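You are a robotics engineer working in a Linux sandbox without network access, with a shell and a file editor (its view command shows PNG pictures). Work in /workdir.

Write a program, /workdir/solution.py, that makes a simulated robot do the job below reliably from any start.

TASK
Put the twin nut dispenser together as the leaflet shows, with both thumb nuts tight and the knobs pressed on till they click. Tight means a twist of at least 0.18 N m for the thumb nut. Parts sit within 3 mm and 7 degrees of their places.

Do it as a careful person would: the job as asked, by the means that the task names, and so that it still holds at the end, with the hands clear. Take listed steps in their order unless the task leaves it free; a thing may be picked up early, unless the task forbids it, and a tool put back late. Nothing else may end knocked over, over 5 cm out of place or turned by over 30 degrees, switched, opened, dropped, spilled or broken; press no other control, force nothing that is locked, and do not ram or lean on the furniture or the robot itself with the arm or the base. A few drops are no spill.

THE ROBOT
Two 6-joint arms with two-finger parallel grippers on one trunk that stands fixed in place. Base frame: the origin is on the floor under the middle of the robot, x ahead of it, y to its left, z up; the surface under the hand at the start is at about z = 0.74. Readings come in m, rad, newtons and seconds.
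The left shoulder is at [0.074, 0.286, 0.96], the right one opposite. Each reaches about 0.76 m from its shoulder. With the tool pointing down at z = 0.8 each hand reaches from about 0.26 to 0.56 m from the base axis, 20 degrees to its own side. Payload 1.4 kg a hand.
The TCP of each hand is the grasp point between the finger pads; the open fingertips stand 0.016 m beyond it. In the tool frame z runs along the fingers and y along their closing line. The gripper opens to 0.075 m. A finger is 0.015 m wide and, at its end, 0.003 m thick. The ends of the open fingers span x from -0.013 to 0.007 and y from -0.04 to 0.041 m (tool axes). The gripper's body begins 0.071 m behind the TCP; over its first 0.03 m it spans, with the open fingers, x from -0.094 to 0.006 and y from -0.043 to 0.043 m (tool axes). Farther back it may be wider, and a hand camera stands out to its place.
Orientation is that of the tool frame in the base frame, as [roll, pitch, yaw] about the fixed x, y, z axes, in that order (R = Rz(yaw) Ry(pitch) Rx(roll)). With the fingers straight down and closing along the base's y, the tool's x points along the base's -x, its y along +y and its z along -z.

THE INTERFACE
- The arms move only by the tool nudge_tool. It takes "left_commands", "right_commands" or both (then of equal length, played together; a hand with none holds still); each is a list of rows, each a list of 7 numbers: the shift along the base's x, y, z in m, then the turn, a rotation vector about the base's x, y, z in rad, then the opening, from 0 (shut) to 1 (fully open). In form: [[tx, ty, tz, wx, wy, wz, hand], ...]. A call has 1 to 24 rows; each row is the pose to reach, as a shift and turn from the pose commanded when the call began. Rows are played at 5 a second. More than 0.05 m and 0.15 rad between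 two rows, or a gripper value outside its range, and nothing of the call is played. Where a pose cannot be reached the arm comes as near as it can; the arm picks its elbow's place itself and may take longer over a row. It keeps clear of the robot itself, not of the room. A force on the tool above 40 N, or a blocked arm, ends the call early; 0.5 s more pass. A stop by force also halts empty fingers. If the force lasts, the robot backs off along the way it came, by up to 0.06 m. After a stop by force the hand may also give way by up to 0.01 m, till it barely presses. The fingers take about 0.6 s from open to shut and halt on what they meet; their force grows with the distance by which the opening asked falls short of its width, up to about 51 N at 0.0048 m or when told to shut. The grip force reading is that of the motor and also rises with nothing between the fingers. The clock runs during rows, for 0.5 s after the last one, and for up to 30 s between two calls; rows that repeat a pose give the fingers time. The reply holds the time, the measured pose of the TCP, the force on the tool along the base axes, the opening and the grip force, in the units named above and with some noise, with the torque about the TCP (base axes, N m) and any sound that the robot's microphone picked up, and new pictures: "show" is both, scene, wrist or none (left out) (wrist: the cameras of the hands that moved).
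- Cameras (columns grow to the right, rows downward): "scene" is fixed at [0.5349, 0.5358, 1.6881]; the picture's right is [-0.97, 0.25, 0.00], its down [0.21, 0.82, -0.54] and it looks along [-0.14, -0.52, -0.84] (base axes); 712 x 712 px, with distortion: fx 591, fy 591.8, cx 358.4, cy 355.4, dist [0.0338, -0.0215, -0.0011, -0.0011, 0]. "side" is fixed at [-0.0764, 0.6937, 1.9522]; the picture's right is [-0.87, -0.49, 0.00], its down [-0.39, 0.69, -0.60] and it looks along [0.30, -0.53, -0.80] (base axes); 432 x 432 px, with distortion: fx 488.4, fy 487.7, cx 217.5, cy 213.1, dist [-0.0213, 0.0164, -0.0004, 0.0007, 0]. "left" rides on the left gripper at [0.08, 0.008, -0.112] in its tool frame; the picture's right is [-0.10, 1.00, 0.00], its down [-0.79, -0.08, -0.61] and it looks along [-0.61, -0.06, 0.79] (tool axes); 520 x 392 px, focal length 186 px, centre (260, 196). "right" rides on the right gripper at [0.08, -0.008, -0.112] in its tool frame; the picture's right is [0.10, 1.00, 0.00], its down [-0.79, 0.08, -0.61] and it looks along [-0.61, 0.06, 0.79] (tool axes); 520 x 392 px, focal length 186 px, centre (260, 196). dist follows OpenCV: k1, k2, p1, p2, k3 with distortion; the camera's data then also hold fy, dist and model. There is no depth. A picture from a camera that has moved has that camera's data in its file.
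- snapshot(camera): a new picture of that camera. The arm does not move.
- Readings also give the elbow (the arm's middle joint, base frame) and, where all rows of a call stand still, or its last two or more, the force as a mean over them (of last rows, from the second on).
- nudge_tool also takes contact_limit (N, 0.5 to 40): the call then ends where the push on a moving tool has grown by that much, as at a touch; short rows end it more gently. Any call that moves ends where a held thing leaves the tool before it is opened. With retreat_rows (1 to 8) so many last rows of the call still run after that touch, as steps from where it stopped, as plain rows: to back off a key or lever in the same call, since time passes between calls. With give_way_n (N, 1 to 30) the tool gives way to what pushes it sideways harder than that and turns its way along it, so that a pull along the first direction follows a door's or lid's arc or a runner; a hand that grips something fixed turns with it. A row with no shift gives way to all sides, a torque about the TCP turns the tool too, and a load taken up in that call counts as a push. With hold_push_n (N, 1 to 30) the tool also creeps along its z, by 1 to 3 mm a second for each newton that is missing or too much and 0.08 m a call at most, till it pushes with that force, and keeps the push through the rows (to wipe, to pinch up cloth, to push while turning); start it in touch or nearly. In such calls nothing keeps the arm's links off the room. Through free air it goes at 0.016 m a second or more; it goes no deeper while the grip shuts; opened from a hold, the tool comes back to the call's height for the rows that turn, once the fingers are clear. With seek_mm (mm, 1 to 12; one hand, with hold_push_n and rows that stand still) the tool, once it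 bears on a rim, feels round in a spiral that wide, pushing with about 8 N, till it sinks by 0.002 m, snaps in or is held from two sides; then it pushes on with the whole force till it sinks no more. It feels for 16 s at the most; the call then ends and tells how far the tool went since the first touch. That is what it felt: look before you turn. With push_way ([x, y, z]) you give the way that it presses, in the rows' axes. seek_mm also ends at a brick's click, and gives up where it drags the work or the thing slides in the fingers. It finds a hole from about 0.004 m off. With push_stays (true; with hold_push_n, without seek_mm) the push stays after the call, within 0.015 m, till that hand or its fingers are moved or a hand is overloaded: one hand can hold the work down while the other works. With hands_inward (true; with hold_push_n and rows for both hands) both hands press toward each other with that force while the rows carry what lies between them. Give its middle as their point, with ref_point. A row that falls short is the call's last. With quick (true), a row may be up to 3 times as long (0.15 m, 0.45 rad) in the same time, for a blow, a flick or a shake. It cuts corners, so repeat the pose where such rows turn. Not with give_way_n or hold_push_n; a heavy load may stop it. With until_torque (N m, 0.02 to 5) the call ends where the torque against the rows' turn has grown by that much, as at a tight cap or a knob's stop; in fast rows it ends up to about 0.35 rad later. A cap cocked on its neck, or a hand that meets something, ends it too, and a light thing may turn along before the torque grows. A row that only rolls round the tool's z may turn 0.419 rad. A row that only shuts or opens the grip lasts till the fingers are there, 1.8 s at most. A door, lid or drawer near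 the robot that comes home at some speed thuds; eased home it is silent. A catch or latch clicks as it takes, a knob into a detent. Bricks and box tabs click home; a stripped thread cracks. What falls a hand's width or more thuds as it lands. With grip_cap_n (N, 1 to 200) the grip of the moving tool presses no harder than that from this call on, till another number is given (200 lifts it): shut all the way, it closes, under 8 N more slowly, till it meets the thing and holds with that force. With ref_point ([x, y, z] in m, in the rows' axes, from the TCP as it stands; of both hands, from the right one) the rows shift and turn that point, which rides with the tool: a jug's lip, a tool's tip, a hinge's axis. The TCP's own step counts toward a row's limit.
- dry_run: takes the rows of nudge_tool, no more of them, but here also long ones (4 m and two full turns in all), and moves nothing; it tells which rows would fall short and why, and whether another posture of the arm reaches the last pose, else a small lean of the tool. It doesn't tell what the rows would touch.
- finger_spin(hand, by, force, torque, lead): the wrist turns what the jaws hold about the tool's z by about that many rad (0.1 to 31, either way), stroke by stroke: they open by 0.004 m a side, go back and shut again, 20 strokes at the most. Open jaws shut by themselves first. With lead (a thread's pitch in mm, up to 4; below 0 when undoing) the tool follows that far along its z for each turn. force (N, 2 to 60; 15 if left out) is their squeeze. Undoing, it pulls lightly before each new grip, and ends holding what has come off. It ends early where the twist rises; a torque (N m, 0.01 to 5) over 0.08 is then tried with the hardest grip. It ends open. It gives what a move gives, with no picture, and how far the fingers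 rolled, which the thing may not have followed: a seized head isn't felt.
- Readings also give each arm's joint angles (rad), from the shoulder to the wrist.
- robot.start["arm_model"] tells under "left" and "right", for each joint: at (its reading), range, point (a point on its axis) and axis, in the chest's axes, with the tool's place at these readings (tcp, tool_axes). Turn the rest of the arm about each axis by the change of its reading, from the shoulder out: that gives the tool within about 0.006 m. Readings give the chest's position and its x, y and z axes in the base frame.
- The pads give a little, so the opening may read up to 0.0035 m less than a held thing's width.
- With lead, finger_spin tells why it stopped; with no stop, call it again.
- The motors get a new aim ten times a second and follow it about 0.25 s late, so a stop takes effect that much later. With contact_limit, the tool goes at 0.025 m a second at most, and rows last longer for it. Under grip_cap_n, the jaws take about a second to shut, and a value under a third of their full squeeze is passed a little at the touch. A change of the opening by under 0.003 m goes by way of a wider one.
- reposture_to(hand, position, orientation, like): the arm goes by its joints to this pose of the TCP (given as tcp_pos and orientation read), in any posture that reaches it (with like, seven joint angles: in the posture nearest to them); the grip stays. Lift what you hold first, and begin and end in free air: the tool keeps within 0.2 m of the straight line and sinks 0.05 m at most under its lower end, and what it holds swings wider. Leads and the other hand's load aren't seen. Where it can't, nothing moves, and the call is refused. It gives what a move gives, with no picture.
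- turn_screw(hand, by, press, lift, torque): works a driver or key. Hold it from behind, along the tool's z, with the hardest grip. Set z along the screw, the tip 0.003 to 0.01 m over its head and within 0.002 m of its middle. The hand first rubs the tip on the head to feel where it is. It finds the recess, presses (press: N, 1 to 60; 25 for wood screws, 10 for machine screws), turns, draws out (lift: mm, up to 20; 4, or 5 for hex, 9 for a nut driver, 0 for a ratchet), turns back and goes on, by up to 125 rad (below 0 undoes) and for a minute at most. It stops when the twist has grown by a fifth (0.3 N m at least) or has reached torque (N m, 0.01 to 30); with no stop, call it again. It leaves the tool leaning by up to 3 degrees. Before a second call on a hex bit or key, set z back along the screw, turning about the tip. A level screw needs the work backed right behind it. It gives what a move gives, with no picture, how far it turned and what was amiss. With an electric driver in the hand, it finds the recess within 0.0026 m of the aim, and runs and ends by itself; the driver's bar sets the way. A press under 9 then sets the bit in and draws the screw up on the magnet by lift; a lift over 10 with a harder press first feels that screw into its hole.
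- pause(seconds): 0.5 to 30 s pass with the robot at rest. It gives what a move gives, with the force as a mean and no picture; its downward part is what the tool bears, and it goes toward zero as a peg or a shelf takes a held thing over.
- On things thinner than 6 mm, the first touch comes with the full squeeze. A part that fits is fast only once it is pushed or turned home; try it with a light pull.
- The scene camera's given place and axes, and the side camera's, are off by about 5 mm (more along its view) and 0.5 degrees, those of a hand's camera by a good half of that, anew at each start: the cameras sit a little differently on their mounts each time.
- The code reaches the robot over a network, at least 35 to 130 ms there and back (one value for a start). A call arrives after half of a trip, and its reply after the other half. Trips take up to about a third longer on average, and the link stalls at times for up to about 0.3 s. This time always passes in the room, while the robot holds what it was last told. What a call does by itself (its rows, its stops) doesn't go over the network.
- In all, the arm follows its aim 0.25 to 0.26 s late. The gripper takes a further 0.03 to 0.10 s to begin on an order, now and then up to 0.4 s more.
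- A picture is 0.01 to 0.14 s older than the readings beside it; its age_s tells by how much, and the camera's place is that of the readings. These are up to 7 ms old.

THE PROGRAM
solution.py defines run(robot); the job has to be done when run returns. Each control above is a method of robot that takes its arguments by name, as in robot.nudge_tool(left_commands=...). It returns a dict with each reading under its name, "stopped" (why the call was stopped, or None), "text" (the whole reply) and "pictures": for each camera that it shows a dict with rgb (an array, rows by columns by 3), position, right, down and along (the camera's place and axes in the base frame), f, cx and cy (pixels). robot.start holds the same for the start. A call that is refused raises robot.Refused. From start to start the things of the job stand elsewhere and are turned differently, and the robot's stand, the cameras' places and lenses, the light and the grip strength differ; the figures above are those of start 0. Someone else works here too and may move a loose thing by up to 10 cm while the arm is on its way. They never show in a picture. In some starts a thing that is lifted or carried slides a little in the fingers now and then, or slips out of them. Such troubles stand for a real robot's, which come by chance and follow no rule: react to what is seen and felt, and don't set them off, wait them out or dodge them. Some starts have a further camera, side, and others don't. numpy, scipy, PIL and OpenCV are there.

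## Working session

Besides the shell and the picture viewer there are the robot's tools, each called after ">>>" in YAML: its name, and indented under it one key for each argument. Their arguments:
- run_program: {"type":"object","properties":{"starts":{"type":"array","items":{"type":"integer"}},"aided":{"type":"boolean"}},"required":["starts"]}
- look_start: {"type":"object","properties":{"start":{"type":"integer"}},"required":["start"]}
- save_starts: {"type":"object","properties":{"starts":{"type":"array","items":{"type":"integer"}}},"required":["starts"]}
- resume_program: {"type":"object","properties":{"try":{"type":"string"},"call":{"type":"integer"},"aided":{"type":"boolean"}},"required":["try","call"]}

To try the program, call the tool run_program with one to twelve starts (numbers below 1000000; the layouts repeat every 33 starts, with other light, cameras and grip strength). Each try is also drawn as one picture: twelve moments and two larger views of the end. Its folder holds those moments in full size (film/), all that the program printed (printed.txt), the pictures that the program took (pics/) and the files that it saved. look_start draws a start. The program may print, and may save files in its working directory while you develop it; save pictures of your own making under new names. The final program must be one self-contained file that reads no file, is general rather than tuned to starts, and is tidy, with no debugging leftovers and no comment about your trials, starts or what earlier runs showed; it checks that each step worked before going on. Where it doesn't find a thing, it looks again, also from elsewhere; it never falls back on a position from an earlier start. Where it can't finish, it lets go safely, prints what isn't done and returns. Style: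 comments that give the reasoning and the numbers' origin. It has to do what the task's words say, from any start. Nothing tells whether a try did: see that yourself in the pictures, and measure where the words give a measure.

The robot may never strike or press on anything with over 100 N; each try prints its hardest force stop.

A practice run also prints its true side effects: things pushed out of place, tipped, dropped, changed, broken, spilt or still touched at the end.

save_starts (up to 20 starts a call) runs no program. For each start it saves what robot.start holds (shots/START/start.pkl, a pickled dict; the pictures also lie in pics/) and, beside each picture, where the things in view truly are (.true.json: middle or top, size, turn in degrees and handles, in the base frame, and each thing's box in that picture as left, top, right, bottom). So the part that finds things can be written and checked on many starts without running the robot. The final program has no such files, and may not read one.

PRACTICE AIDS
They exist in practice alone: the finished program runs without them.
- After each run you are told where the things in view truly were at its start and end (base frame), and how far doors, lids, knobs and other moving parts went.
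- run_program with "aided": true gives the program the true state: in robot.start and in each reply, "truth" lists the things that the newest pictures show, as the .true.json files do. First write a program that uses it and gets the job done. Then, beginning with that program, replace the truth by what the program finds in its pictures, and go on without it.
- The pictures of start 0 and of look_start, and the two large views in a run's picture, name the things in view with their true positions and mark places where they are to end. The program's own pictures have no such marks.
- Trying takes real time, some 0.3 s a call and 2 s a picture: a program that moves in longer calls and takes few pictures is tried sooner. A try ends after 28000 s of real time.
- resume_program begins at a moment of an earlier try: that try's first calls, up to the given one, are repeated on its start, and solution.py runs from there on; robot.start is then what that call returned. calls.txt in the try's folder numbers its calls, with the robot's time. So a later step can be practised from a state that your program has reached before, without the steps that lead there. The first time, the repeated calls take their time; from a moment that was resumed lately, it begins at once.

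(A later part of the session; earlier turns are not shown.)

```bash
cd /workdir && cat src/50_plan.py src/65_eyes.py
```

```text
# ------------------------------------------------------------------ keeping clear

def skin(kind, step=0.03):
    """Points all over a part's boxes, a step apart at the most."""
    return np.vstack([np.stack(np.meshgrid(*[np.linspace(a, b, 2 + int((b - a) / step)) for a, b in box]), -1)
                      .reshape(-1, 3) for box in kind.boxes])


def footprint(kind, pose):
    """Points all over a part as it is seen from above."""
    return np.unique(apply(pose, skin(kind, 0.014))[:, :2].round(3), axis=0)


class Room:
    """All that one arm has to keep clear of: the table, the robot, and the bodies but for those left out."""

    def __init__(self, world, arm, without=(), extra=(), other_arm=True):
        self.arm = arm
        placed_kinds = [(b.kind, b.pose()) for b in world.bodies if b not in without and b.root() is not arm]
        boxes = [(T @ frame(box.mean(1)), np.diff(box)[:, 0] / 2, kind.period == 0)
                 for kind, T in [*placed_kinds, *extra] for box in kind.boxes]
        self.poses, self.halves, self.round = (np.array(x) for x in zip(*boxes))
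        self.other = next(a.balls(a.q, a.width) for a in world.arms.values() if a is not arm) if other_arm else None

    def distance(self, points):
        """Distance of each point (last axis x, y, z) from the nearest body or the table."""
        flat = points.reshape(-1, 3)
        least = flat[:, 2] - TABLE
        for T, half, is_round in zip(self.poses, self.halves, self.round):
            extent = abs(T[:3, :3]) @ half + 0.09
            near = np.flatnonzero(np.all(abs(flat - T[:3, 3]) < extent, axis=1))
            if len(near):
                local = (flat[near] - T[:3, 3]) @ T[:3, :3]
                gap = abs(local) - half
                if is_round:
                    gap = np.c_[np.hypot(local[:, 0], local[:, 1]) - half[0], gap[:, 2]]
                outside = np.linalg.norm(np.maximum(gap, 0), axis=1) + np.minimum(gap.max(1), 0)
                least[near] = np.minimum(least[near], outside)
        return least.reshape(points.shape[:-1])

    def clearance(self, q, width, load=None):
        """Free room round the arm at each of the readings q. load is a held part's kind and pose in the tool."""
        centres, radii = self.arm.balls(q, width)
        if load:
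            points = apply(self.arm.tool(q) @ load[1], skin(load[0]))
            centres, radii = np.concatenate([centres, points], 1), np.r_[radii, np.zeros(points.shape[1])]
        free = self.distance(centres)
        for box in TRUNK.reshape(-1, 3, 2) * MM:
            gap = np.maximum(abs(centres - box.mean(1)) - np.diff(box)[:, 0] / 2, 0)
            free = np.minimum(free, np.linalg.norm(gap, axis=2) - 0.01)
        free = (free - radii).min(1)
        if self.other:
            spots, sizes = (x[self.other[1] > 0.011] for x in self.other)
            squares = (centres ** 2).sum(2)[..., None] - 2 * centres @ spots.T + (spots ** 2).sum(1)
            free = np.minimum(free, (np.sqrt(np.maximum(squares, 0)) - sizes - radii[:, None]).min((1, 2)) - 0.015)
        return free


def strain(q, spare):
    """A cost that grows as an arm nears its full reach or a joint's end, and is infinite beyond."""
    margin = np.minimum(q - LIMITS[:, 0], LIMITS[:, 1] - q).min(-1)
    cost = 1.5 * ramp(spare, 0.05, 0.008) ** 2 + 3 * ramp(spare, 0.008, 0.003) + ramp(margin, 0.3, 0.06) ** 2
    cost += 0.08 * q[..., 5] ** 2 + 0.1 * (q[..., 4] - 1.57) ** 2
    return np.where((spare > 0.003) & (margin > 0.06) & (abs(q[..., 0]) < 1.9), cost, np.inf)


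def posture_cost(room, poses, shifts, width):
    """The cost of working at each of the tool poses and at these shifts from them.
    Where nothing else will do, the margin round the links may be used up."""
    q, spare = room.arm.solve(np.array([shifted(poses, shift) for shift in shifts]))
    # A camera that is over the robot's deck does not see the table just beyond it.
    cost = strain(q, spare).max(0) + 2 * (apply(poses, (0.08, 0, -0.112))[:, 0] < TRUNK[0, 1] * MM)
    fit = np.flatnonzero(np.isfinite(cost))
    if len(fit):
        free = room.clearance(q[:, fit].reshape(-1, 6), width).reshape(len(shifts), -1).min(0)
        cost[fit] += np.where(free > -4 * MM, 1.5 * ramp(free, 8 * MM, 0) ** 2 + 6 * ramp(free, MM, -4 * MM), np.inf)
    return cost


def between(a, b, step=0.06):
    return np.linspace(a, b, 2 + int(abs(b - a).max() / step))


def route(room, start, goal, width, load=None):
    """Readings to pass on the way from start to goal: the shortest of some detours that keeps 25 mm clear,
    or as much as the two ends allow. Also gives by how much it falls short of that."""
    arm = room.arm

    def exits(q):
        T = arm.tool(q)
        back = T[:3, 2]
        shifts = [d * way for d in (0.04, 0.09, 0.16) for way in (EZ, -back, (EZ - back) * 0.7, -back * (1, 1, 0))]
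        near, spare = arm.solve(np.array([shifted(T, shift) for shift in shifts]))
        raised = [q - (0, a, 0, 0, 0, 0) for a in (0.12, 0.25, 0.45)]
        folded = [np.r_[q[0], a, b, c, np.pi / 2, q[5] * k] for a, b, c in ((-0.2, 1.75, 1.1), (-0.6, 2.2, 1.0)) for k in (1, 0)]
        return [q, *near[np.isfinite(strain(near, spare))], *raised, *folded]

    ends = arm.tool(np.array([start, goal]))[:, :3, 3]
    given = room.clearance(np.array([start, goal]), width, load)

    def shortfall(a, b):
        q = between(a, b)
        away = np.linalg.norm(arm.tool(q)[:, None, :3, 3] - ends, axis=2)
        needed = np.minimum(0.025, (given - 2 * MM + 0.2 * away).min(1))
        return max((needed - room.clearance(q, width, load)).max(), 0)

    def length(a, b):
        return np.max(abs(b - a) * (1.5, 1.5, 1.2, 1, 1, 1)) + 0.2 * norm(b - a)

    outs = [(q, shortfall(start, q)) for q in exits(start)]
    ins = [(q, shortfall(q, goal)) for q in exits(goal)]
    ways = sorted(((length(start, a) + length(a, b) + length(b, goal) + 300 * max(lack_a, lack_b), i, j)
                   for i, (a, lack_a) in enumerate(outs) for j, (b, lack_b) in enumerate(ins)))
    best = np.inf, None, None
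    for cost, i, j in ways:
        if cost >= best[0]:
            break
        lacks = [outs[i][1], shortfall(outs[i][0], ins[j][0]), ins[j][1]]
        if cost + 300 * lacks[1] < best[0]:
            best = cost + 300 * lacks[1], [start, outs[i][0], ins[j][0], goal], lacks
    # In a tight spot, the two stations are then moved about at random for as long as that helps.
    _, path, lacks = best
    random = np.random.default_rng(0)
    for trial in range(240):
        if max(lacks) < 3 * MM:
            break
        k = 1 + trial % 2
        T = nudged(arm.tool(path[k]), random.random() * random.standard_normal(6) * spread(50, 12))
        q, spare = arm.solve(T)
        if np.isfinite(strain(q, spare)):
            both = [shortfall(path[k - 1], q), shortfall(q, path[k + 1])]
            if norm(both) < norm(lacks[k - 1:k + 1]):
                path[k], lacks[k - 1:k + 1] = q, both
    return path[1:], max(lacks)


# ------------------------------------------------------------------ grips

class Grip:
    """A way to hold a part: the fingers close to width round the point (x, y), with their tips at height tip
    (mm; the part lies as rest says). The fingers point by tilt toward yaw, which is across the closing line.
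    clumsy is what it costs to put the part into its seat with this grip."""

    def __init__(self, tip, width, tilt, yaw=90, x=0, y=0, gap=10, clumsy=0.0, rest=np.eye(4)):
        lean = tilt * DEG
        below = 9 * np.cos(lean) + (7.4 if tilt > 0 else 3) * abs(np.sin(lean))
        self.T = inverse(rest) @ at(x, y, tip + below) @ hinge(2, yaw * DEG) @ hinge(1, -lean) @ DOWN @ inverse(PINCH)
        self.width, self.opening = width * MM, min((width + 2 * gap) * MM, OPEN)
        self.ajar = min(self.opening, self.width + 0.012)
        self.tilt, self.cost, self.clumsy = tilt, ((tilt - 12) / 45) ** 2, clumsy


def leaning(first, last, step=6, **how):
    return [Grip(tilt=tilt, **how) for tilt in range(first, last + 1, step)]


LID_GRIPS = leaning(-6, 66, tip=13.5, width=35.2) + leaning(-6, 66, tip=13.5, width=13, yaw=0)
TICKET_GRIPS = (leaning(-30, 66, tip=24, width=54)
                + [g for yaw in (0, 180) for g in leaning(0, 66, tip=28, width=3.4, yaw=yaw, clumsy=0.5)])
GRIPS = {
    # The stand is held by the plate, once that is screwed on.
    STAND: [g for yaw in (0, 180) for g in leaning(-12, 48, tip=POST_TOP - 4, width=54, yaw=yaw)]
    + [g for yaw in (90, -90) for g in leaning(-12, 48, tip=POST_TOP, width=62.4, yaw=yaw)],
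    CUP: leaning(-6, 60, tip=27, width=54),
    # With a finger in each square hole, the plate hangs in balance and the camera sees both studs.
    PLATE: leaning(-6, 54, tip=2, width=62.4) + leaning(-6, 48, tip=2, width=54, yaw=0, clumsy=5),
    NUT: leaning(0, 54, tip=3.5, width=24.6),
    HOUSING: leaning(-6, 66, tip=44, width=58)
    + [g for x in (-16, 16) for g in leaning(-6, 66, tip=44, width=48, yaw=0, x=x, clumsy=1)],
    # By the two upper vanes: the lower ones leave the fingers no room in the housing.
    WHEEL: leaning(-6, 54, tip=7, width=21.7, gap=8) + leaning(-6, 54, tip=7, width=21.7, gap=8, yaw=-90),
    # Unless the tool leans well over, the knob hides from the camera the shaft that it has to go on.
    KNOB: leaning(-30, 12, tip=3.5, width=28.5, clumsy=5) + leaning(18, 18, tip=3.5, width=28.5, clumsy=0.8)
    + leaning(24, 54, tip=3.5, width=28.5),
    # From a tool that leans far over, the camera no longer has the hopper's foot in view.
    HOPPER: leaning(-6, 48, tip=88, width=55.3, yaw=0) + leaning(54, 54, tip=88, width=55.3, yaw=0, clumsy=2)
    + leaning(60, 78, tip=88, width=55.3, yaw=0, clumsy=8)
    + [g for x in (-41.5, 41.5) for first, last, clumsy in ((-6, 48, 0.5), (54, 66, 8))
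       for g in leaning(first, last, tip=88, width=2.5, x=x, gap=12, clumsy=clumsy)],
    RED_LID: LID_GRIPS, GREEN_LID: LID_GRIPS, RED_TICKET: TICKET_GRIPS, GREEN_TICKET: TICKET_GRIPS}
# Held by its near end, a hopper reaches farthest.
RAKE_GRIPS = leaning(30, 72, tip=88, width=55.3, yaw=0, x=-26)
# Grips (tip, width, y) for each way of lying toppled, from either side. A hopper on its broad side is taken by a wall.
RESCUES = {kind: [g for rest, (tip, width, y) in zip(TOPPLED[kind], places) for yaw in (90, -90) if width
                  for g in leaning(-54, 54, 12, tip=tip, width=width, y=y, yaw=yaw, rest=rest, clumsy=12)]
           for kind, places in {CUP: [(15, 53, -12), (24, 47.5, 0)], NUT: [(3.5, 24.6, -1.7), (3.5, 24.6, -2.5), (1.5, 24.6, 0)],
                                KNOB: [(5, 28.5, 3), (5, 28.5, 0)], HOUSING: [(14, 58, -13), (19, 48, -5), (22, 58, 0)],
                                HOPPER: [(0, 0, 0), (55, 55.3, -25)], RED_TICKET: [(-0.5, 54, -9), (-0.5, 54, 9)],
                                GREEN_TICKET: [(-0.5, 54, -9), (-0.5, 54, 9)]}.items()}


def likenesses(kind):
    """The turns about its z that leave a part as it was."""
    return hinge(2, np.arange(0, 2 * np.pi - 0.01, kind.period or 15 * DEG))


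def grip_costs(room, grips, poses, shifts, release):
    """For each grip, the cost of holding a part at the best of these like poses and at shifts from it, and that pose."""
    costs = np.full((len(grips), len(poses)), np.inf)
    widths = np.array([g.ajar if release else g.opening for g in grips])
    for width in set(widths):
        rows = np.flatnonzero(widths == width)
        tools = np.array([poses @ grips[k].T for k in rows])
        costs[rows] = posture_cost(room, tools.reshape(-1, 4, 4), [0 * EZ, *shifts], width).reshape(len(rows), -1)
    return costs.min(1), poses[costs.argmin(1)]


# ------------------------------------------------------------------ carrying

HOVER = 0.018


class Seat:
    """Where a part belongs on its support, and how far (mm) it travels there after it could first touch.
    The support is a body, the seat of one, or None for the table, over which the part may have to be drawn by drag."""

    def __init__(self, kind, support, local, entry=0, drag=None):
        self.kind, self.support, self.local, self.entry, self.drag, self.body = kind, support, local, entry * MM, drag, None

    @property
    def parent(self):
        return getattr(self.support, "body", None) or self.support

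    def pose(self):
        return self.parent.pose() @ self.local if self.parent else self.local

    def shifts(self):
        """Where else the hand has to be able to take the part."""
        if self.parent:
            return [(self.entry + HOVER) * self.pose()[:3, 2]]
        return [0.035 * EZ] + ([] if self.drag is None else [self.drag / 2, self.drag])

    def offset(self, body):
        return step_of(inverse(self.pose()) @ body.pose())

    def tilt(self, body):
        """How far the body leans out of true; a wheel may turn on its shaft."""
        return norm(self.offset(body)[[3, 5] if self.kind is WHEEL else [3, 4]])


def free_spots(world, others, shape, taboo):
    """Places on the table, spread before the two arms, where a footprint has room between the others (a tree of points).
    taboo is a point and a distance to keep from it."""
    x0, x1, y0, y1 = world.table
    front = max(x0, 0.19) - shape[:, 0].min() + 0.015
    grid = np.mgrid[front:0.6:0.015, max(y0 + 0.1, -0.6):min(y1 - 0.1, 0.6):0.015].reshape(2, -1).T
    points = grid[:, None] + shape
    free = others.query(points, distance_upper_bound=0.06)[0].min(1)
    if taboo:
        free = np.minimum(free, np.linalg.norm(points - taboo[0][:2], axis=2).min(1) - taboo[1])
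    spots = []
    for wish in (0.36, 0), (0.27, 0), (0.36, 0.16), (0.36, -0.16), (0.42, 0.35), (0.42, -0.35), (0.52, 0.2), (0.52, -0.2):
        cost = np.linalg.norm(grid - wish, axis=1) / 0.1 + 2 * ramp(free, 0.06, 0.014) + 99 * (free < 0.014)
        if cost.min() < 9 and all(norm(grid[cost.argmin()] - spot) > 0.04 for spot in spots):
            spots.append(grid[cost.argmin()])
    return spots


class Carriage:
    """Plans how a part gets to its seat: by which arm and grip, and where it is put down to be taken anew."""

    def __init__(self, world, body, shunned=(), grips=None):
        self.world, self.body, self.place = world, body, Seat(body.kind, None, body.pose())
        self.grips = grips or GRIPS[body.kind] + RESCUES.get(body.kind, []) * body.fallen
        self.holds = [(arm, grip) for arm in world.arms.values() for grip in self.grips]
        self.own = np.array([grip.cost + 0.4 * shunned.count((body, arm, grip)) for arm, grip in self.holds])
        self.taking, self.here = self.suppose().costs(self.place)

    def suppose(self, without=(), extra=()):
        """From now on the costs are those without some bodies, and with extra shapes."""
        self.rooms = [Room(self.world, arm, [self.body, *without], extra, other_arm=False) for arm in self.world.arms.values()]
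        return self

    def costs(self, seat):
        """For each hold, the cost of taking the part from a seat or bringing it there, and its best like pose."""
        pose, kind = seat.pose(), self.body.kind
        tables = [grip_costs(room, self.grips, pose @ likenesses(kind), seat.shifts(), bool(seat.parent)) for room in self.rooms]
        costs, poses = (np.concatenate(column) for column in zip(*tables))
        if seat.parent:
            costs += [grip.clumsy for _, grip in self.holds]
        elif pose[2, 2] < 0.9 and seat is not self.place:
            costs += 1
        if any(norm(b.middle() - apply(pose, kind.middle)) < 0.012 for b in self.world.bodies if b is not self.body):
            costs += np.inf
        return costs, poses

    def ease(self, *seats):
        return sum(self.costs(seat)[0].min() for seat in seats)

    def direct(self, seat):
        return (self.taking + self.own + self.costs(seat)[0]).min()

    def stations(self, taboo=None, toppled=False):
        """Seats on the table; a part that has fallen may have to be turned over in steps."""
        kind, seats = self.body.kind, []
        others = KDTree(np.vstack([footprint(b.kind, b.pose()) for b in self.world.bodies if b is not self.body]))
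        for rest in rests(kind, toppled):
            period = kind.period if abs(rest[2, 2]) > 0.9 else 2 * np.pi
            for T in hinge(2, np.arange(0, period - 0.01 if period else 0.1, 30 * DEG)) @ rest:
                spots = free_spots(self.world, others, footprint(kind, T), taboo)
                seats += [Seat(kind, None, shifted(T, (x, y, TABLE))) for x, y in spots[:8 if rest[2, 2] > 0.9 else 3]]
        return seats

    def first_leg(self, goals, detour=np.inf, pockets=()):
        """The first leg of the best way to one of the goals: its cost, arm and grip, the like pose to take the part
        at, the one to bring it to, and that seat. detour is the cost of putting it down at a station on the way."""
        seats, tables = list(goals), [self.costs(seat) for seat in goals]
        costs = np.array([table[0] for table in tables])
        # Of several goals, those are better that leave more ways to take the part again.
        onward = np.minimum(costs, 3).mean(1)
        onward -= onward.min()
        if (self.taking + self.own + costs).min() > detour + 0.5 and np.isfinite(self.taking).any():
            seats += [*pockets, *self.stations(toppled=self.body.pose()[2, 2] < 0.9)]
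            tables += [self.costs(seat) for seat in seats[len(goals):]]
            costs, onward = np.array([table[0] for table in tables]), np.r_[onward, [np.inf] * (len(seats) - len(goals))]
            for _ in range(3):
                onward = np.minimum(onward, detour + (costs + self.own + (costs + onward[:, None]).min(0)).min(1))
        total = self.taking + self.own + costs + onward[:, None]
        i, k = np.unravel_index(total.argmin(), total.shape)
        return total[i, k], *self.holds[k], self.here[k], tables[i][1][k], seats[i]


# ------------------------------------------------------------------ looking

def polar(arm, azimuth, radius, height, tilt):
    """A tool pose in front of an arm's foot; the azimuth (degrees) counts away from the other arm."""
    return (frame(arm.foot * (1, 1, 0)) @ hinge(2, -arm.side * azimuth * DEG) @ frame((radius, 0, height))
            @ hinge(1, -tilt * DEG) @ DOWN)


# From these poses the hands' cameras cover the table, and pass 0.1 m above the tallest part.
SURVEY = [(-45, 0.30, 1.0, 0), (-15, 0.36, 1.02, 12), (10, 0.24, 0.98, -5), (30, 0.36, 1.02, 12), (60, 0.30, 1.0, 0)]
PARK = 35, 0.2, 1.05, 10


class Eyes(Mover):
    def look(self, camera, *watched, fingers=False):
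        """Takes in the last reply's picture from this camera, or else a new one."""
        picture = self.pictures.pop(camera, None) or self.robot.snapshot(camera=camera)["pictures"][camera]
        self.view, seen = self.world.absorb(camera, picture, watched, fingers)
        return seen

    def park(self, *arms):
        for arm in arms:
            if norm(arm.pose()[:3, 3] - polar(arm, *PARK)[:3, 3]) > 0.05:
                self.travel(arm, polar(arm, *PARK))

    def use(self, arm):
        """Gets the other arm out of the way."""
        self.park(*[other for other in self.world.arms.values() if other is not arm])

    def overview(self, least):
        """Searches the pictures of the fixed cameras."""
        for camera in "scene", "side":
            if camera in self.robot.start["pictures"]:
                self.look(camera)
                self.world.discover(self.view, least)

    def tour(self, least, done=lambda: False):
        """Searches the table with both hands' cameras."""
        arms = self.world.arms
        for poses in zip(SURVEY, SURVEY[::-1]):
            if not done():
                self.both([polar(arm, *pose) for arm, pose in zip(arms.values(), poses)], show="wrist")
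                for name in arms:
                    self.look(name, fingers=True)
                    self.world.discover(self.view, least)

    def inspect(self, point, least):
        """Searches round a point of the table from close by."""
        arm = min(self.world.arms.values(), key=lambda a: norm((point - a.foot)[:2]))
        x, y, _ = point - arm.foot
        self.use(arm)
        # The camera looks 37 degrees ahead of the fingers.
        pose = polar(arm, np.clip(-arm.side * np.arctan2(y, x) / DEG, -80, 80), np.clip(np.hypot(x, y) - 0.12, 0.2, 0.44), 0.94, 0)
        room = Room(self.world, arm)
        for rise in 0, 0.05, 0.1:
            if room.clearance(arm.solve(shifted(pose, rise * EZ)[None])[0], OPEN)[0] > 0.03:
                self.travel(arm, shifted(pose, rise * EZ), OPEN, show="wrist")
                self.look(arm.name)
                self.world.discover(self.view, least)
                break

    def survey(self):
        """The first look round: it finds the kit, and shows how the arms and cameras differ from their readings."""
        world = self.world
        self.overview(0.55)
        for name in world.arms:
            self.look(name, fingers=True)
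        self.both([polar(arm, *PARK) for arm in world.arms.values()], show="scene")
        self.overview(0.55)
        self.tour(0.55)
        self.locate([world.stand])
        # Only small features tell the stand's front from its back.
        self.inspect(world.stand.middle(), 0.55)
        world.review(self.view, world.stand)
        for body in world.missing(world.SURE):
            if 0 < body.trust <= world.SURE and body.kind not in SCENERY:
                self.inspect(body.middle(), 0.55)

    def locate(self, bodies, needed=True):
        """Looks until these bodies are found: where they were last, from the fixed cameras, then all over."""
        world = self.world

        def lost():
            return [body.root() for body in bodies if not body.root().trust]

        for least in 0.55, 0.42, 0.3:
            for body in lost():
                if body in lost() and body.middle()[2] > TABLE / 2:
                    body.fallen |= least < 0.5
                    self.inspect(body.middle(), least)
            if lost():
                self.park(*world.arms.values())
                self.overview(least)
                self.tour(least, lambda: not lost())
        if needed and lost():
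            raise Trouble("cannot find the " + lost()[0].kind.name)
```

```bash
cd /workdir && cat src/60_motion.py src/25_arm.py
```

```text
# ------------------------------------------------------------------ moving

# Commands stay inside the joints' ranges, and short of the straight elbow.
COMMANDS = np.maximum(LIMITS[:, 0] + 0.004, (-9, -9, 0.28, -9, -9, -9)), LIMITS[:, 1] - 0.004
# The joints' turn (rad) in one row at the usual speed.
PACE = np.array([0.1, 0.1, 0.13, 0.16, 0.16, 0.16])
SUBSETS = [np.flatnonzero([k >> j & 1 for j in range(6)]) for k in range(1, 64)]


def row_lengths(arm, q, shift, turn):
    """The tool's steps between readings q, in rows that may shift and turn by so much."""
    tools = links(arm.side, q)[5]
    shifts = np.linalg.norm(np.diff(tools[:, :3, 3], axis=0), axis=1)
    turns = Rotation.from_matrix(tools[1:, :3, :3] @ tools[:-1, :3, :3].transpose(0, 2, 1)).magnitude()
    return np.maximum(shifts / shift, turns / turn)


class Trouble(Exception):
    """A step did not work out."""


class Mover:
    """Moves the arms through readings, and keeps the world's picture up to date."""

    def __init__(self, robot, world):
        self.robot, self.world = robot, world
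        self.reply, self.pictures, self.heard = robot.start, dict(robot.start["pictures"]), ""

    def send(self, commands, openings, **options):
        """One call that plays joint commands and openings, both given arm by arm."""
        rows = {arm.name + "_commands": self.rows(arm, commands[arm], openings[arm]).tolist() for arm in commands}
        try:
            self.reply = self.robot.nudge_tool(**rows, **options)
        except self.robot.Refused as refusal:
            raise Trouble("a move was refused (%s)" % refusal)
        self.world.read(self.reply)
        self.pictures = dict(self.reply.get("pictures") or {})
        self.heard += str(self.reply.get("heard", ""))
        for arm in commands:
            arm.command, arm.opening = commands[arm][-1], openings[arm][-1]
        if self.reply["stopped"] or "out of reach" in self.reply["text"]:
            self.world.read(self.robot.pause(seconds=0.5))
            for arm in commands:
                arm.command, arm.astray = arm.q + arm.sag, True
            raise Trouble(self.reply["stopped"] or "the arm fell short")
        if any(arm.held and not arm.holds() for arm in commands):
            raise Trouble("the fingers are empty")

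    @staticmethod
    def rows(arm, commands, openings):
        tools = links(arm.side, np.vstack([arm.command, *commands]))[5]
        steps = np.array([difference(T, tools[0]) for T in tools])
        for before, step in zip(steps, steps[1:]):
            # Past half a turn, the rotation vector has to grow on instead of flipping over.
            if before[3:] @ step[3:] < -4:
                step[3:] *= 1 - 2 * np.pi / norm(step[3:])
        return np.c_[steps[1:], np.clip(np.asarray(openings) / OPEN, 0, 1)]

    def play(self, arm, commands, openings=None, show="none", **options):
        """Plays joint commands, in as many calls as they need."""
        scale = 3 if options.get("quick") else 1
        openings = np.broadcast_to(arm.opening if openings is None else openings, len(commands))
        commands = np.vstack([arm.command, *np.clip(commands, *COMMANDS)])
        parts = np.ceil(row_lengths(arm, commands, 0.048 * scale, 0.146 * scale) + 1e-9).astype(int)
        commands = np.vstack([np.linspace(a, b, n + 1)[1:] for a, b, n in zip(commands, commands[1:], parts)])
        openings = np.repeat(openings, parts)
        while len(commands):
            # Rotation vectors lie the farther apart the longer they are.
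            turns = self.rows(arm, commands[:24], openings[:24])[:, 3:6]
            long = np.linalg.norm(np.diff(turns, axis=0), axis=1) > 0.149 * scale
            count = long.argmax() + 1 if long.any() else len(turns)
            if 8 < count < len(commands) < count + 3:
                count -= 3
            self.send({arm: commands[:count]}, {arm: openings[:count]}, show=show if count == len(commands) else "none", **options)
            commands, openings = commands[count:], openings[count:]

    @staticmethod
    def paced(arm, stations, speed):
        """Readings row by row along straight lines between the stations; speed is a share of the most allowed."""
        fine = np.vstack([between(a, b, 0.02) for a, b in zip(stations, stations[1:])])
        steps = np.maximum(row_lengths(arm, fine, 0.036, 0.105), (abs(np.diff(fine, axis=0)) / PACE).max(1))
        time = np.r_[0, np.cumsum(steps / speed + 1e-9)]
        # The first and the last row are the shorter, to ease the arm in and out.
        count = int(np.ceil(time[-1] + (time[-1] > 1.5)))
        weights = np.ones(count)
        weights[[0, -1]] = 0.5 if count > 2 else 1
        ticks = np.cumsum(weights) / weights.sum() * time[-1]
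        return np.array([np.interp(ticks, time, joint) for joint in fine.T]).T

    @staticmethod
    def led(arm, path):
        """Commands for a path of readings: each joint's leads by its friction, in the way that it has to go."""
        commands, place, ways = [], arm.q.copy(), np.zeros(6)
        for q in path:
            moving = abs(q - place) > 1.5e-3
            ways, place = np.where(moving, np.sign(q - place), ways), np.where(moving, q, place)
            commands.append(place + ways * arm.band + arm.sag + arm.load)
        return np.array(commands)

    @staticmethod
    def learn(arm, ways):
        """A joint that came to rest in free air, going one way, shows its sag plus or minus its friction."""
        for j in np.flatnonzero(ways):
            h = np.array([1, ways[j]])
            P = arm.doubt[j] + np.diag([(0.12 * BAND[j]) ** 2, (0.08 * BAND[j]) ** 2])
            gain = P @ h / (h @ P @ h + SCATTER[j] ** 2)
            miss = np.clip(arm.command[j] - arm.q[j] - arm.sag[j] - ways[j] * arm.band[j], -2 * BAND[j], 2 * BAND[j])
            arm.sag[j] = np.clip(arm.sag[j] + gain[0] * miss, -0.06, 0.06)
            arm.band[j] = np.clip(arm.band[j] + gain[1] * miss, 0.5 * BAND[j], 1.8 * BAND[j])
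            arm.doubt[j] = P - np.outer(gain, h @ P)

    def follow(self, arm, stations, speed=1.0, free=True, **options):
        path = np.vstack([arm.q, self.paced(arm, [arm.q, *stations], speed)])
        commands = self.led(arm, path[1:])
        # A picture is a little older than the readings, so the arm has to be at rest before it.
        self.play(arm, np.vstack([commands, commands[-1]]) if "show" in options else commands, **options)
        last = path[-1] - path[-2]
        self.learn(arm, free * np.sign(last) * (abs(last) > 1.5e-3))

    def regain(self, arm):
        """Finds the commanded pose again: joints that have all just moved trail it by their friction."""
        arm.unlearn()
        ways = np.sign(LIMITS.mean(1) - arm.q)
        self.play(arm, arm.command + np.outer((0.03, 0.06, 0.08), ways))
        arm.command = arm.q + ways * BAND

    def line(self, arm, *goals, speed=0.4, **options):
        """Takes the tool straight through true poses."""
        poses = [nudged(a, difference(b, a) * t) for a, b in zip([arm.pose(), *goals], goals) for t in np.linspace(0.2, 1, 5)]
        self.follow(arm, np.clip(arm.solve(np.array(poses))[0], *COMMANDS), speed, **options)

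    def steer(self, arm, goal, held, slack, stroke=None, gap=0.0, tries=4):
        """Takes a pose that rides on the tool (held) to within slack of a goal; tells how far from it that was.

        A joint that moves stops a little off its aim, so only those joints move that mend more than they spoil.
        With a stroke (joint turns), it is the end of that stroke that counts, and the pose waits a gap above it."""
        first = None
        for _ in range(tries):
            pose = arm.pose() @ held
            J, M = arm.steering(pose), np.eye(6)
            if stroke is not None:
                M[:, 2] = -(J @ stroke) / (J @ stroke)[2]
                M[2, 2] = 1
            miss = M @ step_of(inverse(goal) @ pose) - (0, 0, gap, 0, 0, 0)
            first = norm(miss[:3]) if first is None else first
            miss, J = miss / slack, M @ J / slack[:, None]
            best, change = miss @ miss - 0.5, np.zeros(6)
            for joints in SUBSETS:
                A = J[:, joints]
                turn = np.linalg.solve(A.T @ A + np.eye(len(joints)) * 60, -A.T @ miss)
                cost = np.sum((miss + A @ turn) ** 2) + np.sum((A * SCATTER[joints]) ** 2) + 60 * turn @ turn
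                if cost < best:
                    best, change = cost, turn @ np.eye(6)[joints]
            if miss @ miss < 1.5 or abs(change).max() < 1.5e-3:
                break
            self.follow(arm, [arm.q + change], 0.3)
        return first

    def travel(self, arm, goal, opening=None, **options):
        """Takes the tool to a true pose, round all that stands in the way."""
        load = (arm.held.kind, arm.held.local) if arm.held else None
        stations, lack = route(Room(self.world, arm), arm.q, arm.solve(goal)[0], max(arm.width, opening or 0), load)
        if lack > 0.018:
            raise Trouble("no free way for the %s arm" % arm.name)
        # A slower arm cuts its corners less.
        self.follow(arm, stations, 1 - 0.6 * ramp(lack, 0.003, 0.012), openings=opening, **options)

    def withdraw(self, arm, distance=0.045, **options):
        """Takes the open fingers away from what they held, along the clearest line."""
        T, room = arm.pose(), Room(self.world, arm)
        ways = [way / norm(way) for way in (EZ, EZ - T[:3, 2], -T[:3, 2], 0.01 * EZ - T[:3, 2] * (1, 1, 0))]

        def worth(way):
            q, spare = arm.solve(np.array([shifted(T, t * distance * way) for t in (0.2, 0.4, 0.7, 1)]))
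            return np.minimum(room.clearance(q, arm.width), 0.01).sum() - 0.02 * min(strain(q, spare).max() / 4, 1)

        self.line(arm, shifted(T, distance * max(ways, key=worth)), speed=0.5, **options)

    def both(self, goals, **options):
        """Takes the two empty hands straight to their goals, high over the table."""
        ends = {arm: angles(arm.side, goal)[0] for arm, goal in zip(self.world.arms.values(), goals)}
        count = max(len(self.paced(arm, [arm.q, q], 1)) for arm, q in ends.items())
        commands = {arm: self.led(arm, np.linspace(arm.q, q, count + 1)[1:]) for arm, q in ends.items()}
        for rows in np.array_split(np.arange(count), 1 + count // 22):
            self.send({arm: commands[arm][rows] for arm in ends}, {arm: [OPEN] * len(rows) for arm in ends},
                      **(options if rows[-1] == count - 1 else {"show": "none"}))

    def fingers(self, arm, opening, **options):
        self.play(arm, [arm.command], opening, **options)


# ------------------------------------------------------------------ what is known, and how well

class Node:
    """Something with a pose that the pictures can correct. Its errors fill one slot of the shared covariance."""

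    slot, trust = slice(0, 0), 1.0

    def motion(self):
        """How the node moves (about the base's origin) with each of the estimated errors."""
        J = self.parent.motion() if self.parent else np.zeros((6, Belief.SIZE))
        J[:, self.slot] += adjoint(self.pose())[:, :self.slot.stop - self.slot.start]
        return J

    def __init__(self, local, parent=None):
        self.local, self.parent = local, parent

    def pose(self):
        return self.parent.pose() @ self.local if self.parent else self.local

    def correct(self, step):
        self.local = self.local @ stepped(step)

    def root(self):
        return self.parent.root() if self.parent else self


class Body(Node):
    """A thing on the table. trust tells how well the latest pictures bore it out; at 0 its place is not known."""

    def __init__(self, kind, local, parent=None):
        super().__init__(local, parent)
        self.kind, self.trust, self.fallen = kind, 0.0, False
        # The seat that it was last taken from, and the places where it was sought in vain.
        self.source, self.refuted = None, []

    def middle(self):
        return apply(self.pose(), self.kind.middle)

    def shape(self):
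        return self.kind.mesh, self.pose()


class Belief:
    """One Kalman filter over the arms' errors, the cameras' mounts and the parts' poses."""

    SIZE = 2 * 21 + 6 * (4 + 20)

    def __init__(self):
        self.P = np.zeros((self.SIZE, self.SIZE))
        self.nodes = []

    def add(self, node, sd):
        start = self.nodes[-1].slot.stop if self.nodes else 0
        node.slot = slice(start, start + len(sd))
        self.nodes.append(node)
        self.loosen(node, sd)
        return node

    def forget(self, node, sd, about=None):
        self.P[node.slot], self.P[:, node.slot] = 0, 0
        self.loosen(node, sd, about)

    def loosen(self, node, sd, about=None):
        """Adds doubt: sd is given in the node's own axes, or in those of the pose about."""
        root = np.diag(sd) if about is None else adjoint(inverse(node.pose()) @ about) * sd
        self.P[node.slot, node.slot] += root @ root.T

    def correct(self, change):
        for node in self.nodes:
            node.correct(change[node.slot])

    def attach(self, body, parent, pose):
        """From now on the body, at this pose, moves with this parent (None: the table)."""
        F = np.eye(self.SIZE)
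        F[body.slot] = adjoint(inverse(pose)) @ (body.motion() - (parent.motion() if parent else 0))
        self.P = F @ self.P @ F.T
        body.parent, body.local = parent, inverse(parent.pose()) @ pose if parent else pose

    def impose(self, body, pose, sd, about):
        """Takes in that the body has this pose on its parent; sd is infinite where that is not known."""
        rows = adjoint(inverse(about) @ body.pose()) / sd[:, None]
        miss = step_of(inverse(about) @ pose @ inverse(body.pose()) @ about) / sd
        H = np.zeros_like(self.P)
        H[body.slot, body.slot] = rows.T @ rows
        self.P = self.narrowed(H)
        self.correct(self.P[:, body.slot] @ rows.T @ miss)

    def narrowed(self, information):
        P = np.linalg.solve(np.eye(self.SIZE) + self.P @ information, self.P)
        return (P + P.T) / 2


# ------------------------------------------------------------------ the arms
# Lengths and joint ranges are those of robot.start["arm_model"]; the left arm mirrors the right.

LIMITS = np.array([[-2.583, 3.019], [-1.536, 2.059], [0.035, 3.054], [-1.536, 1.536], [0.035, 3.107], [-2.059, 2.059]])
UPPER, FORE, CRANK, WRIST = 0.264, 0.245, 0.06, 0.074
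DOWN = turned(np.pi * EY)
FLANGE = at(-44, 0, -166.3) @ DOWN
OPEN = 0.075
# The middle of the fingertips' pads.
PINCH = at(-1, 0, 7)
# Measured on this robot, joint by joint: how far the command has to lead (rad) before friction lets the joint
# follow, how far from its aim the joint then comes to rest, and its torque (N m) for each rad that it trails.
BAND = np.array([7, 17, 12, 12, 10, 8]) * 1e-3
SCATTER = np.array([2.5, 4, 6, 3, 2.5, 2]) * 1e-3
STIFFNESS = np.array([80, 80, 80, 10, 10, 10])
# A finger as the hand's camera shows it, in mm: z, x of its far edge, y of its inner and outer face.
FIN = [(-66, -85, 3.5, 26.5), (-50, -63, 3, 24), (-25, -42, 2, 14.3), (-12, -29, 1, 7.7), (-4, -21, 0.3, 6.2),
       (6, -13, 0.1, 4.1), (14.4, -4, 0, 2.5)]
FINGERS = [Kind("finger", [loft(BLACK, *[rectangle(6.2 - x, y1 - y0, z, (6.2 + x) / 2, s * (y0 + y1) / 2)
                                         for z, x, y0, y1 in FIN]),
                           block(VAGUE, -96, 9, *sorted((0, s * 32)), -82, -62)]) for s in (1, -1)]
# Boxes round the upper arm, forearm, wrist and hand, to tell what they hide in a picture.
HIDING = {1: Mesh(block(VAGUE, -50, 50, -55, 55, -50, 310)), 2: Mesh(block(VAGUE, -50, 290, -48, 48, -20, 110)),
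          3: Mesh(block(VAGUE, -50, 105, -50, 50, -115, 45)),
          5: Mesh(block(VAGUE, -96, 10, -48, 48, -108, -66), block(VAGUE, -84, -4, -40, 40, -175, -100))}
CAMERA_CASE = Mesh(block(VAGUE, 0, 102, -26, 26, -145, -92))
# Balls (x, y, z, radius) that fill the same links of the left arm and one finger, to keep them clear of the room.
# The links' are 5 mm too thick, since they are placed less exactly than the fingers.
BALLS = {
    2: [(x, 0, 60, 47) for x in (0, 60, 120, 180, 245)],
    3: [(0, 0, -50, 47), (62, 0, -74, 47)],
    5: [(x, y, -87, 22) for x in (-10, -44, -78) for y in (-28, 0, 28)]
    + [(-44, 0, -122, 41), (-44, 0, -160, 41), (85, 8, -118, 21), (55, 6, -122, 13), (25, 4, -125, 13)]}
FIN_BALLS = np.array([(x, (y0 + y1) / 2, z, (y1 - y0) / 2) for z, far, y0, y1 in [*FIN, (-38, -53, 2.5, 19)]
                      for x in np.linspace(far + (y1 - y0) / 2, 6.2 - (y1 - y0) / 2, 3)]) * MM
# The robot's own deck, pole and the arms' feet, in the base frame.
TRUNK = np.array([(-82, 163, -433, 433, 798, 862), (-100, 0, -50, 50, 862, 1700),
                  (15, 105, 255, 345, 862, 950), (15, 105, -345, -255, 862, 950)])
TRUNK_SHAPE = Mesh(*[block(VAGUE, *box) for box in TRUNK]), np.eye(4)


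def links(side, q):
    """Frames of the six links for joint angles q (or a stack of them); the last is the tool's."""
    q = np.moveaxis(q, -1, 0)
    frames = [hinge(2, side * q[0], (0.06, -0.3 * side, 0.96))]
    for joint in (hinge(1, q[1], (0.02, 0, 0)), hinge(1, q[2] - np.pi / 2, (0, 0, UPPER)),
                  hinge(1, q[3] - np.pi / 2, (FORE, 0, CRANK)), hinge(0, side * (np.pi / 2 - q[4]), (0, 0, -WRIST)),
                  hinge(2, -side * q[5]) @ FLANGE):
        frames.append(frames[-1] @ joint)
    return frames


def angles(side, T):
    """Joint angles for tool poses T, and the length that the arm has to spare (below 0: out of reach)."""
    T = T @ inverse(FLANGE)
    x, y, z = np.moveaxis(T[..., :3, 3] - (0.06, -0.3 * side, 0.96), -1, 0)
    azimuth = np.arctan2(y, x)
    T = hinge(2, -azimuth) @ T
    pitch, lean = np.arctan2(T[..., 0, 2], T[..., 2, 2]), -np.arcsin(np.clip(T[..., 1, 2], -1, 1))
    T = hinge(0, -lean) @ hinge(1, -pitch) @ T
    out, up = np.hypot(x, y) + WRIST * np.sin(pitch) - 0.02, z + WRIST * np.cos(pitch)
    far, fore = np.hypot(out, up), np.hypot(FORE, CRANK)
    shoulder = np.arctan2(out, up) - np.arccos(np.clip((UPPER ** 2 + far ** 2 - fore ** 2) / (2 * UPPER * far), -1, 1))
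    elbow = np.arccos(np.clip((far ** 2 - UPPER ** 2 - fore ** 2) / (2 * UPPER * fore), -1, 1)) + np.arctan2(CRANK, FORE)
    q = [side * azimuth, shoulder, elbow, wrap(pitch - shoulder - elbow + np.pi), np.pi / 2 - side * lean,
         -side * np.arctan2(T[..., 1, 0], T[..., 0, 0])]
    return np.stack(q, -1), UPPER + fore - far


def levers(q):
    """How strongly the arm's weight bends the shoulder, elbow and wrist."""
    fore = q[..., 1] + q[..., 2] - np.pi / 2
    hand = -0.12 * np.sin(fore + q[..., 3] - np.pi / 2)
    reach = FORE * np.cos(fore) + CRANK * np.sin(fore)
    zero = np.zeros_like(hand)
    return np.stack([zero, UPPER * np.sin(q[..., 1]) + 0.6 * reach + 0.3 * hand, reach + 0.6 * hand, hand, zero, zero], -1)


class Arm(Node):
    """Where an arm truly is for its readings: its foot, its joints' zeros and their bending are estimated,
    and a last small error at the tool (the wobble) that fades as the arm moves on."""

    PRIOR = np.r_[spread(10, 0.8), np.array([2, 2, 2, 3.5, 2.5, 2.5]) * DEG, [0.06] * 3, np.zeros(6)]
    WOBBLE = spread(0.9, 0.3)

    def __init__(self, name, reply):
        self.name, self.side = name, 1 if name == "right" else -1
        # The part in the hand, how it is held, the seat that it goes to, and how well it fitted the last picture.
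        self.parent, self.held, self.grip, self.target, self.fitted = None, None, None, None, 0
        self.foot = np.array([0.06, -0.3 * self.side, 0.96])
        self.errors = np.zeros(21)
        self.read(reply)
        self.command, self.opening, self.load = self.q.copy(), min(self.width, OPEN), np.zeros(6)
        self.unlearn()

    def unlearn(self):
        # Rows are steps from the commanded pose, which is not told: after a stop the arm is astray from it.
        self.astray = False
        # How far each joint hangs off its command and how far friction makes it trail, with their covariance.
        self.sag, self.band = np.zeros(6), BAND.copy()
        self.doubt = [np.eye(2) * (0.2 * band) ** 2 for band in BAND]

    def read(self, reply):
        self.told = frame(reply[self.name + "_tcp_pos"],
                          Rotation.from_euler("xyz", reply[self.name + "_orientation"]).as_matrix())
        # The tool's pose is given with more digits than the joints' angles are.
        self.q = angles(self.side, self.told)[0]
        self.width = reply[self.name + "_width"]

    def holds(self):
        return self.width > 0.4 * self.grip.width

    def correct(self, step):
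        self.errors = self.errors + step

    def base(self):
        return shifted(stepped(self.errors[:6]), self.foot) @ frame(-self.foot)

    def bent(self, q):
        return self.errors[6:12] + levers(q) * np.r_[0, self.errors[12:15], 0, 0]

    def frames(self, q):
        base = self.base()
        frames = [base @ link for link in links(self.side, q + self.bent(q))]
        return frames[:5] + [frames[5] @ stepped(self.errors[15:])]

    def tool(self, q):
        return self.frames(q)[5]

    def pose(self):
        return self.tool(self.q)

    def solve(self, T):
        """The readings at which the tool truly is at T, and the reach to spare."""
        true, spare = angles(self.side, inverse(self.base()) @ T @ inverse(stepped(self.errors[15:])))
        return true - self.bent(true - self.bent(true)), spare

    def screws(self, q):
        """The motion about the base's origin for a turn of each joint."""
        frames = self.frames(q)
        frames[5] = frames[5] @ inverse(FLANGE)
        signs = self.side, 1, 1, 1, -self.side, -self.side
        return np.array([s * adjoint(T)[:, 3 + axis] for T, axis, s in zip(frames, (2, 1, 1, 1, 0, 2), signs)]).T

    def steering(self, pose):
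        """How a pose that rides on the tool moves, in its own axes, for a turn of each joint."""
        return adjoint(inverse(pose)) @ self.screws(self.q)

    def motion(self):
        screws = self.screws(self.q)
        J = np.zeros((6, Belief.SIZE))
        J[:, self.slot] = np.c_[adjoint(frame(self.foot)), screws, (screws * levers(self.q))[:, 1:4], adjoint(self.pose())]
        return J

    def fingers(self):
        return [Body(kind, frame(s * self.width / 2 * EY), self) for kind, s in zip(FINGERS, (1, -1))]

    def shapes(self, own_camera):
        frames = self.frames(self.q)
        return ([(mesh, frames[k]) for k, mesh in HIDING.items()] + [finger.shape() for finger in self.fingers()]
                + [(CAMERA_CASE, frames[5])] * (not own_camera))

    def balls(self, q, width):
        """Centres and radii of the balls that fill the arm; the fingers' come last."""
        frames = self.frames(q)
        groups = [(frames[k], np.array(balls) * (1, -self.side, 1, 1) * MM) for k, balls in BALLS.items()]
        groups += [(frames[5], (FIN_BALLS + (0, width / 2, 0, 0)) * (1, s, 1, 1)) for s in (1, -1)]
        return (np.concatenate([apply(T, balls[:, :3]) for T, balls in groups], -2),
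                np.concatenate([balls[:, 3] for _, balls in groups]))
```

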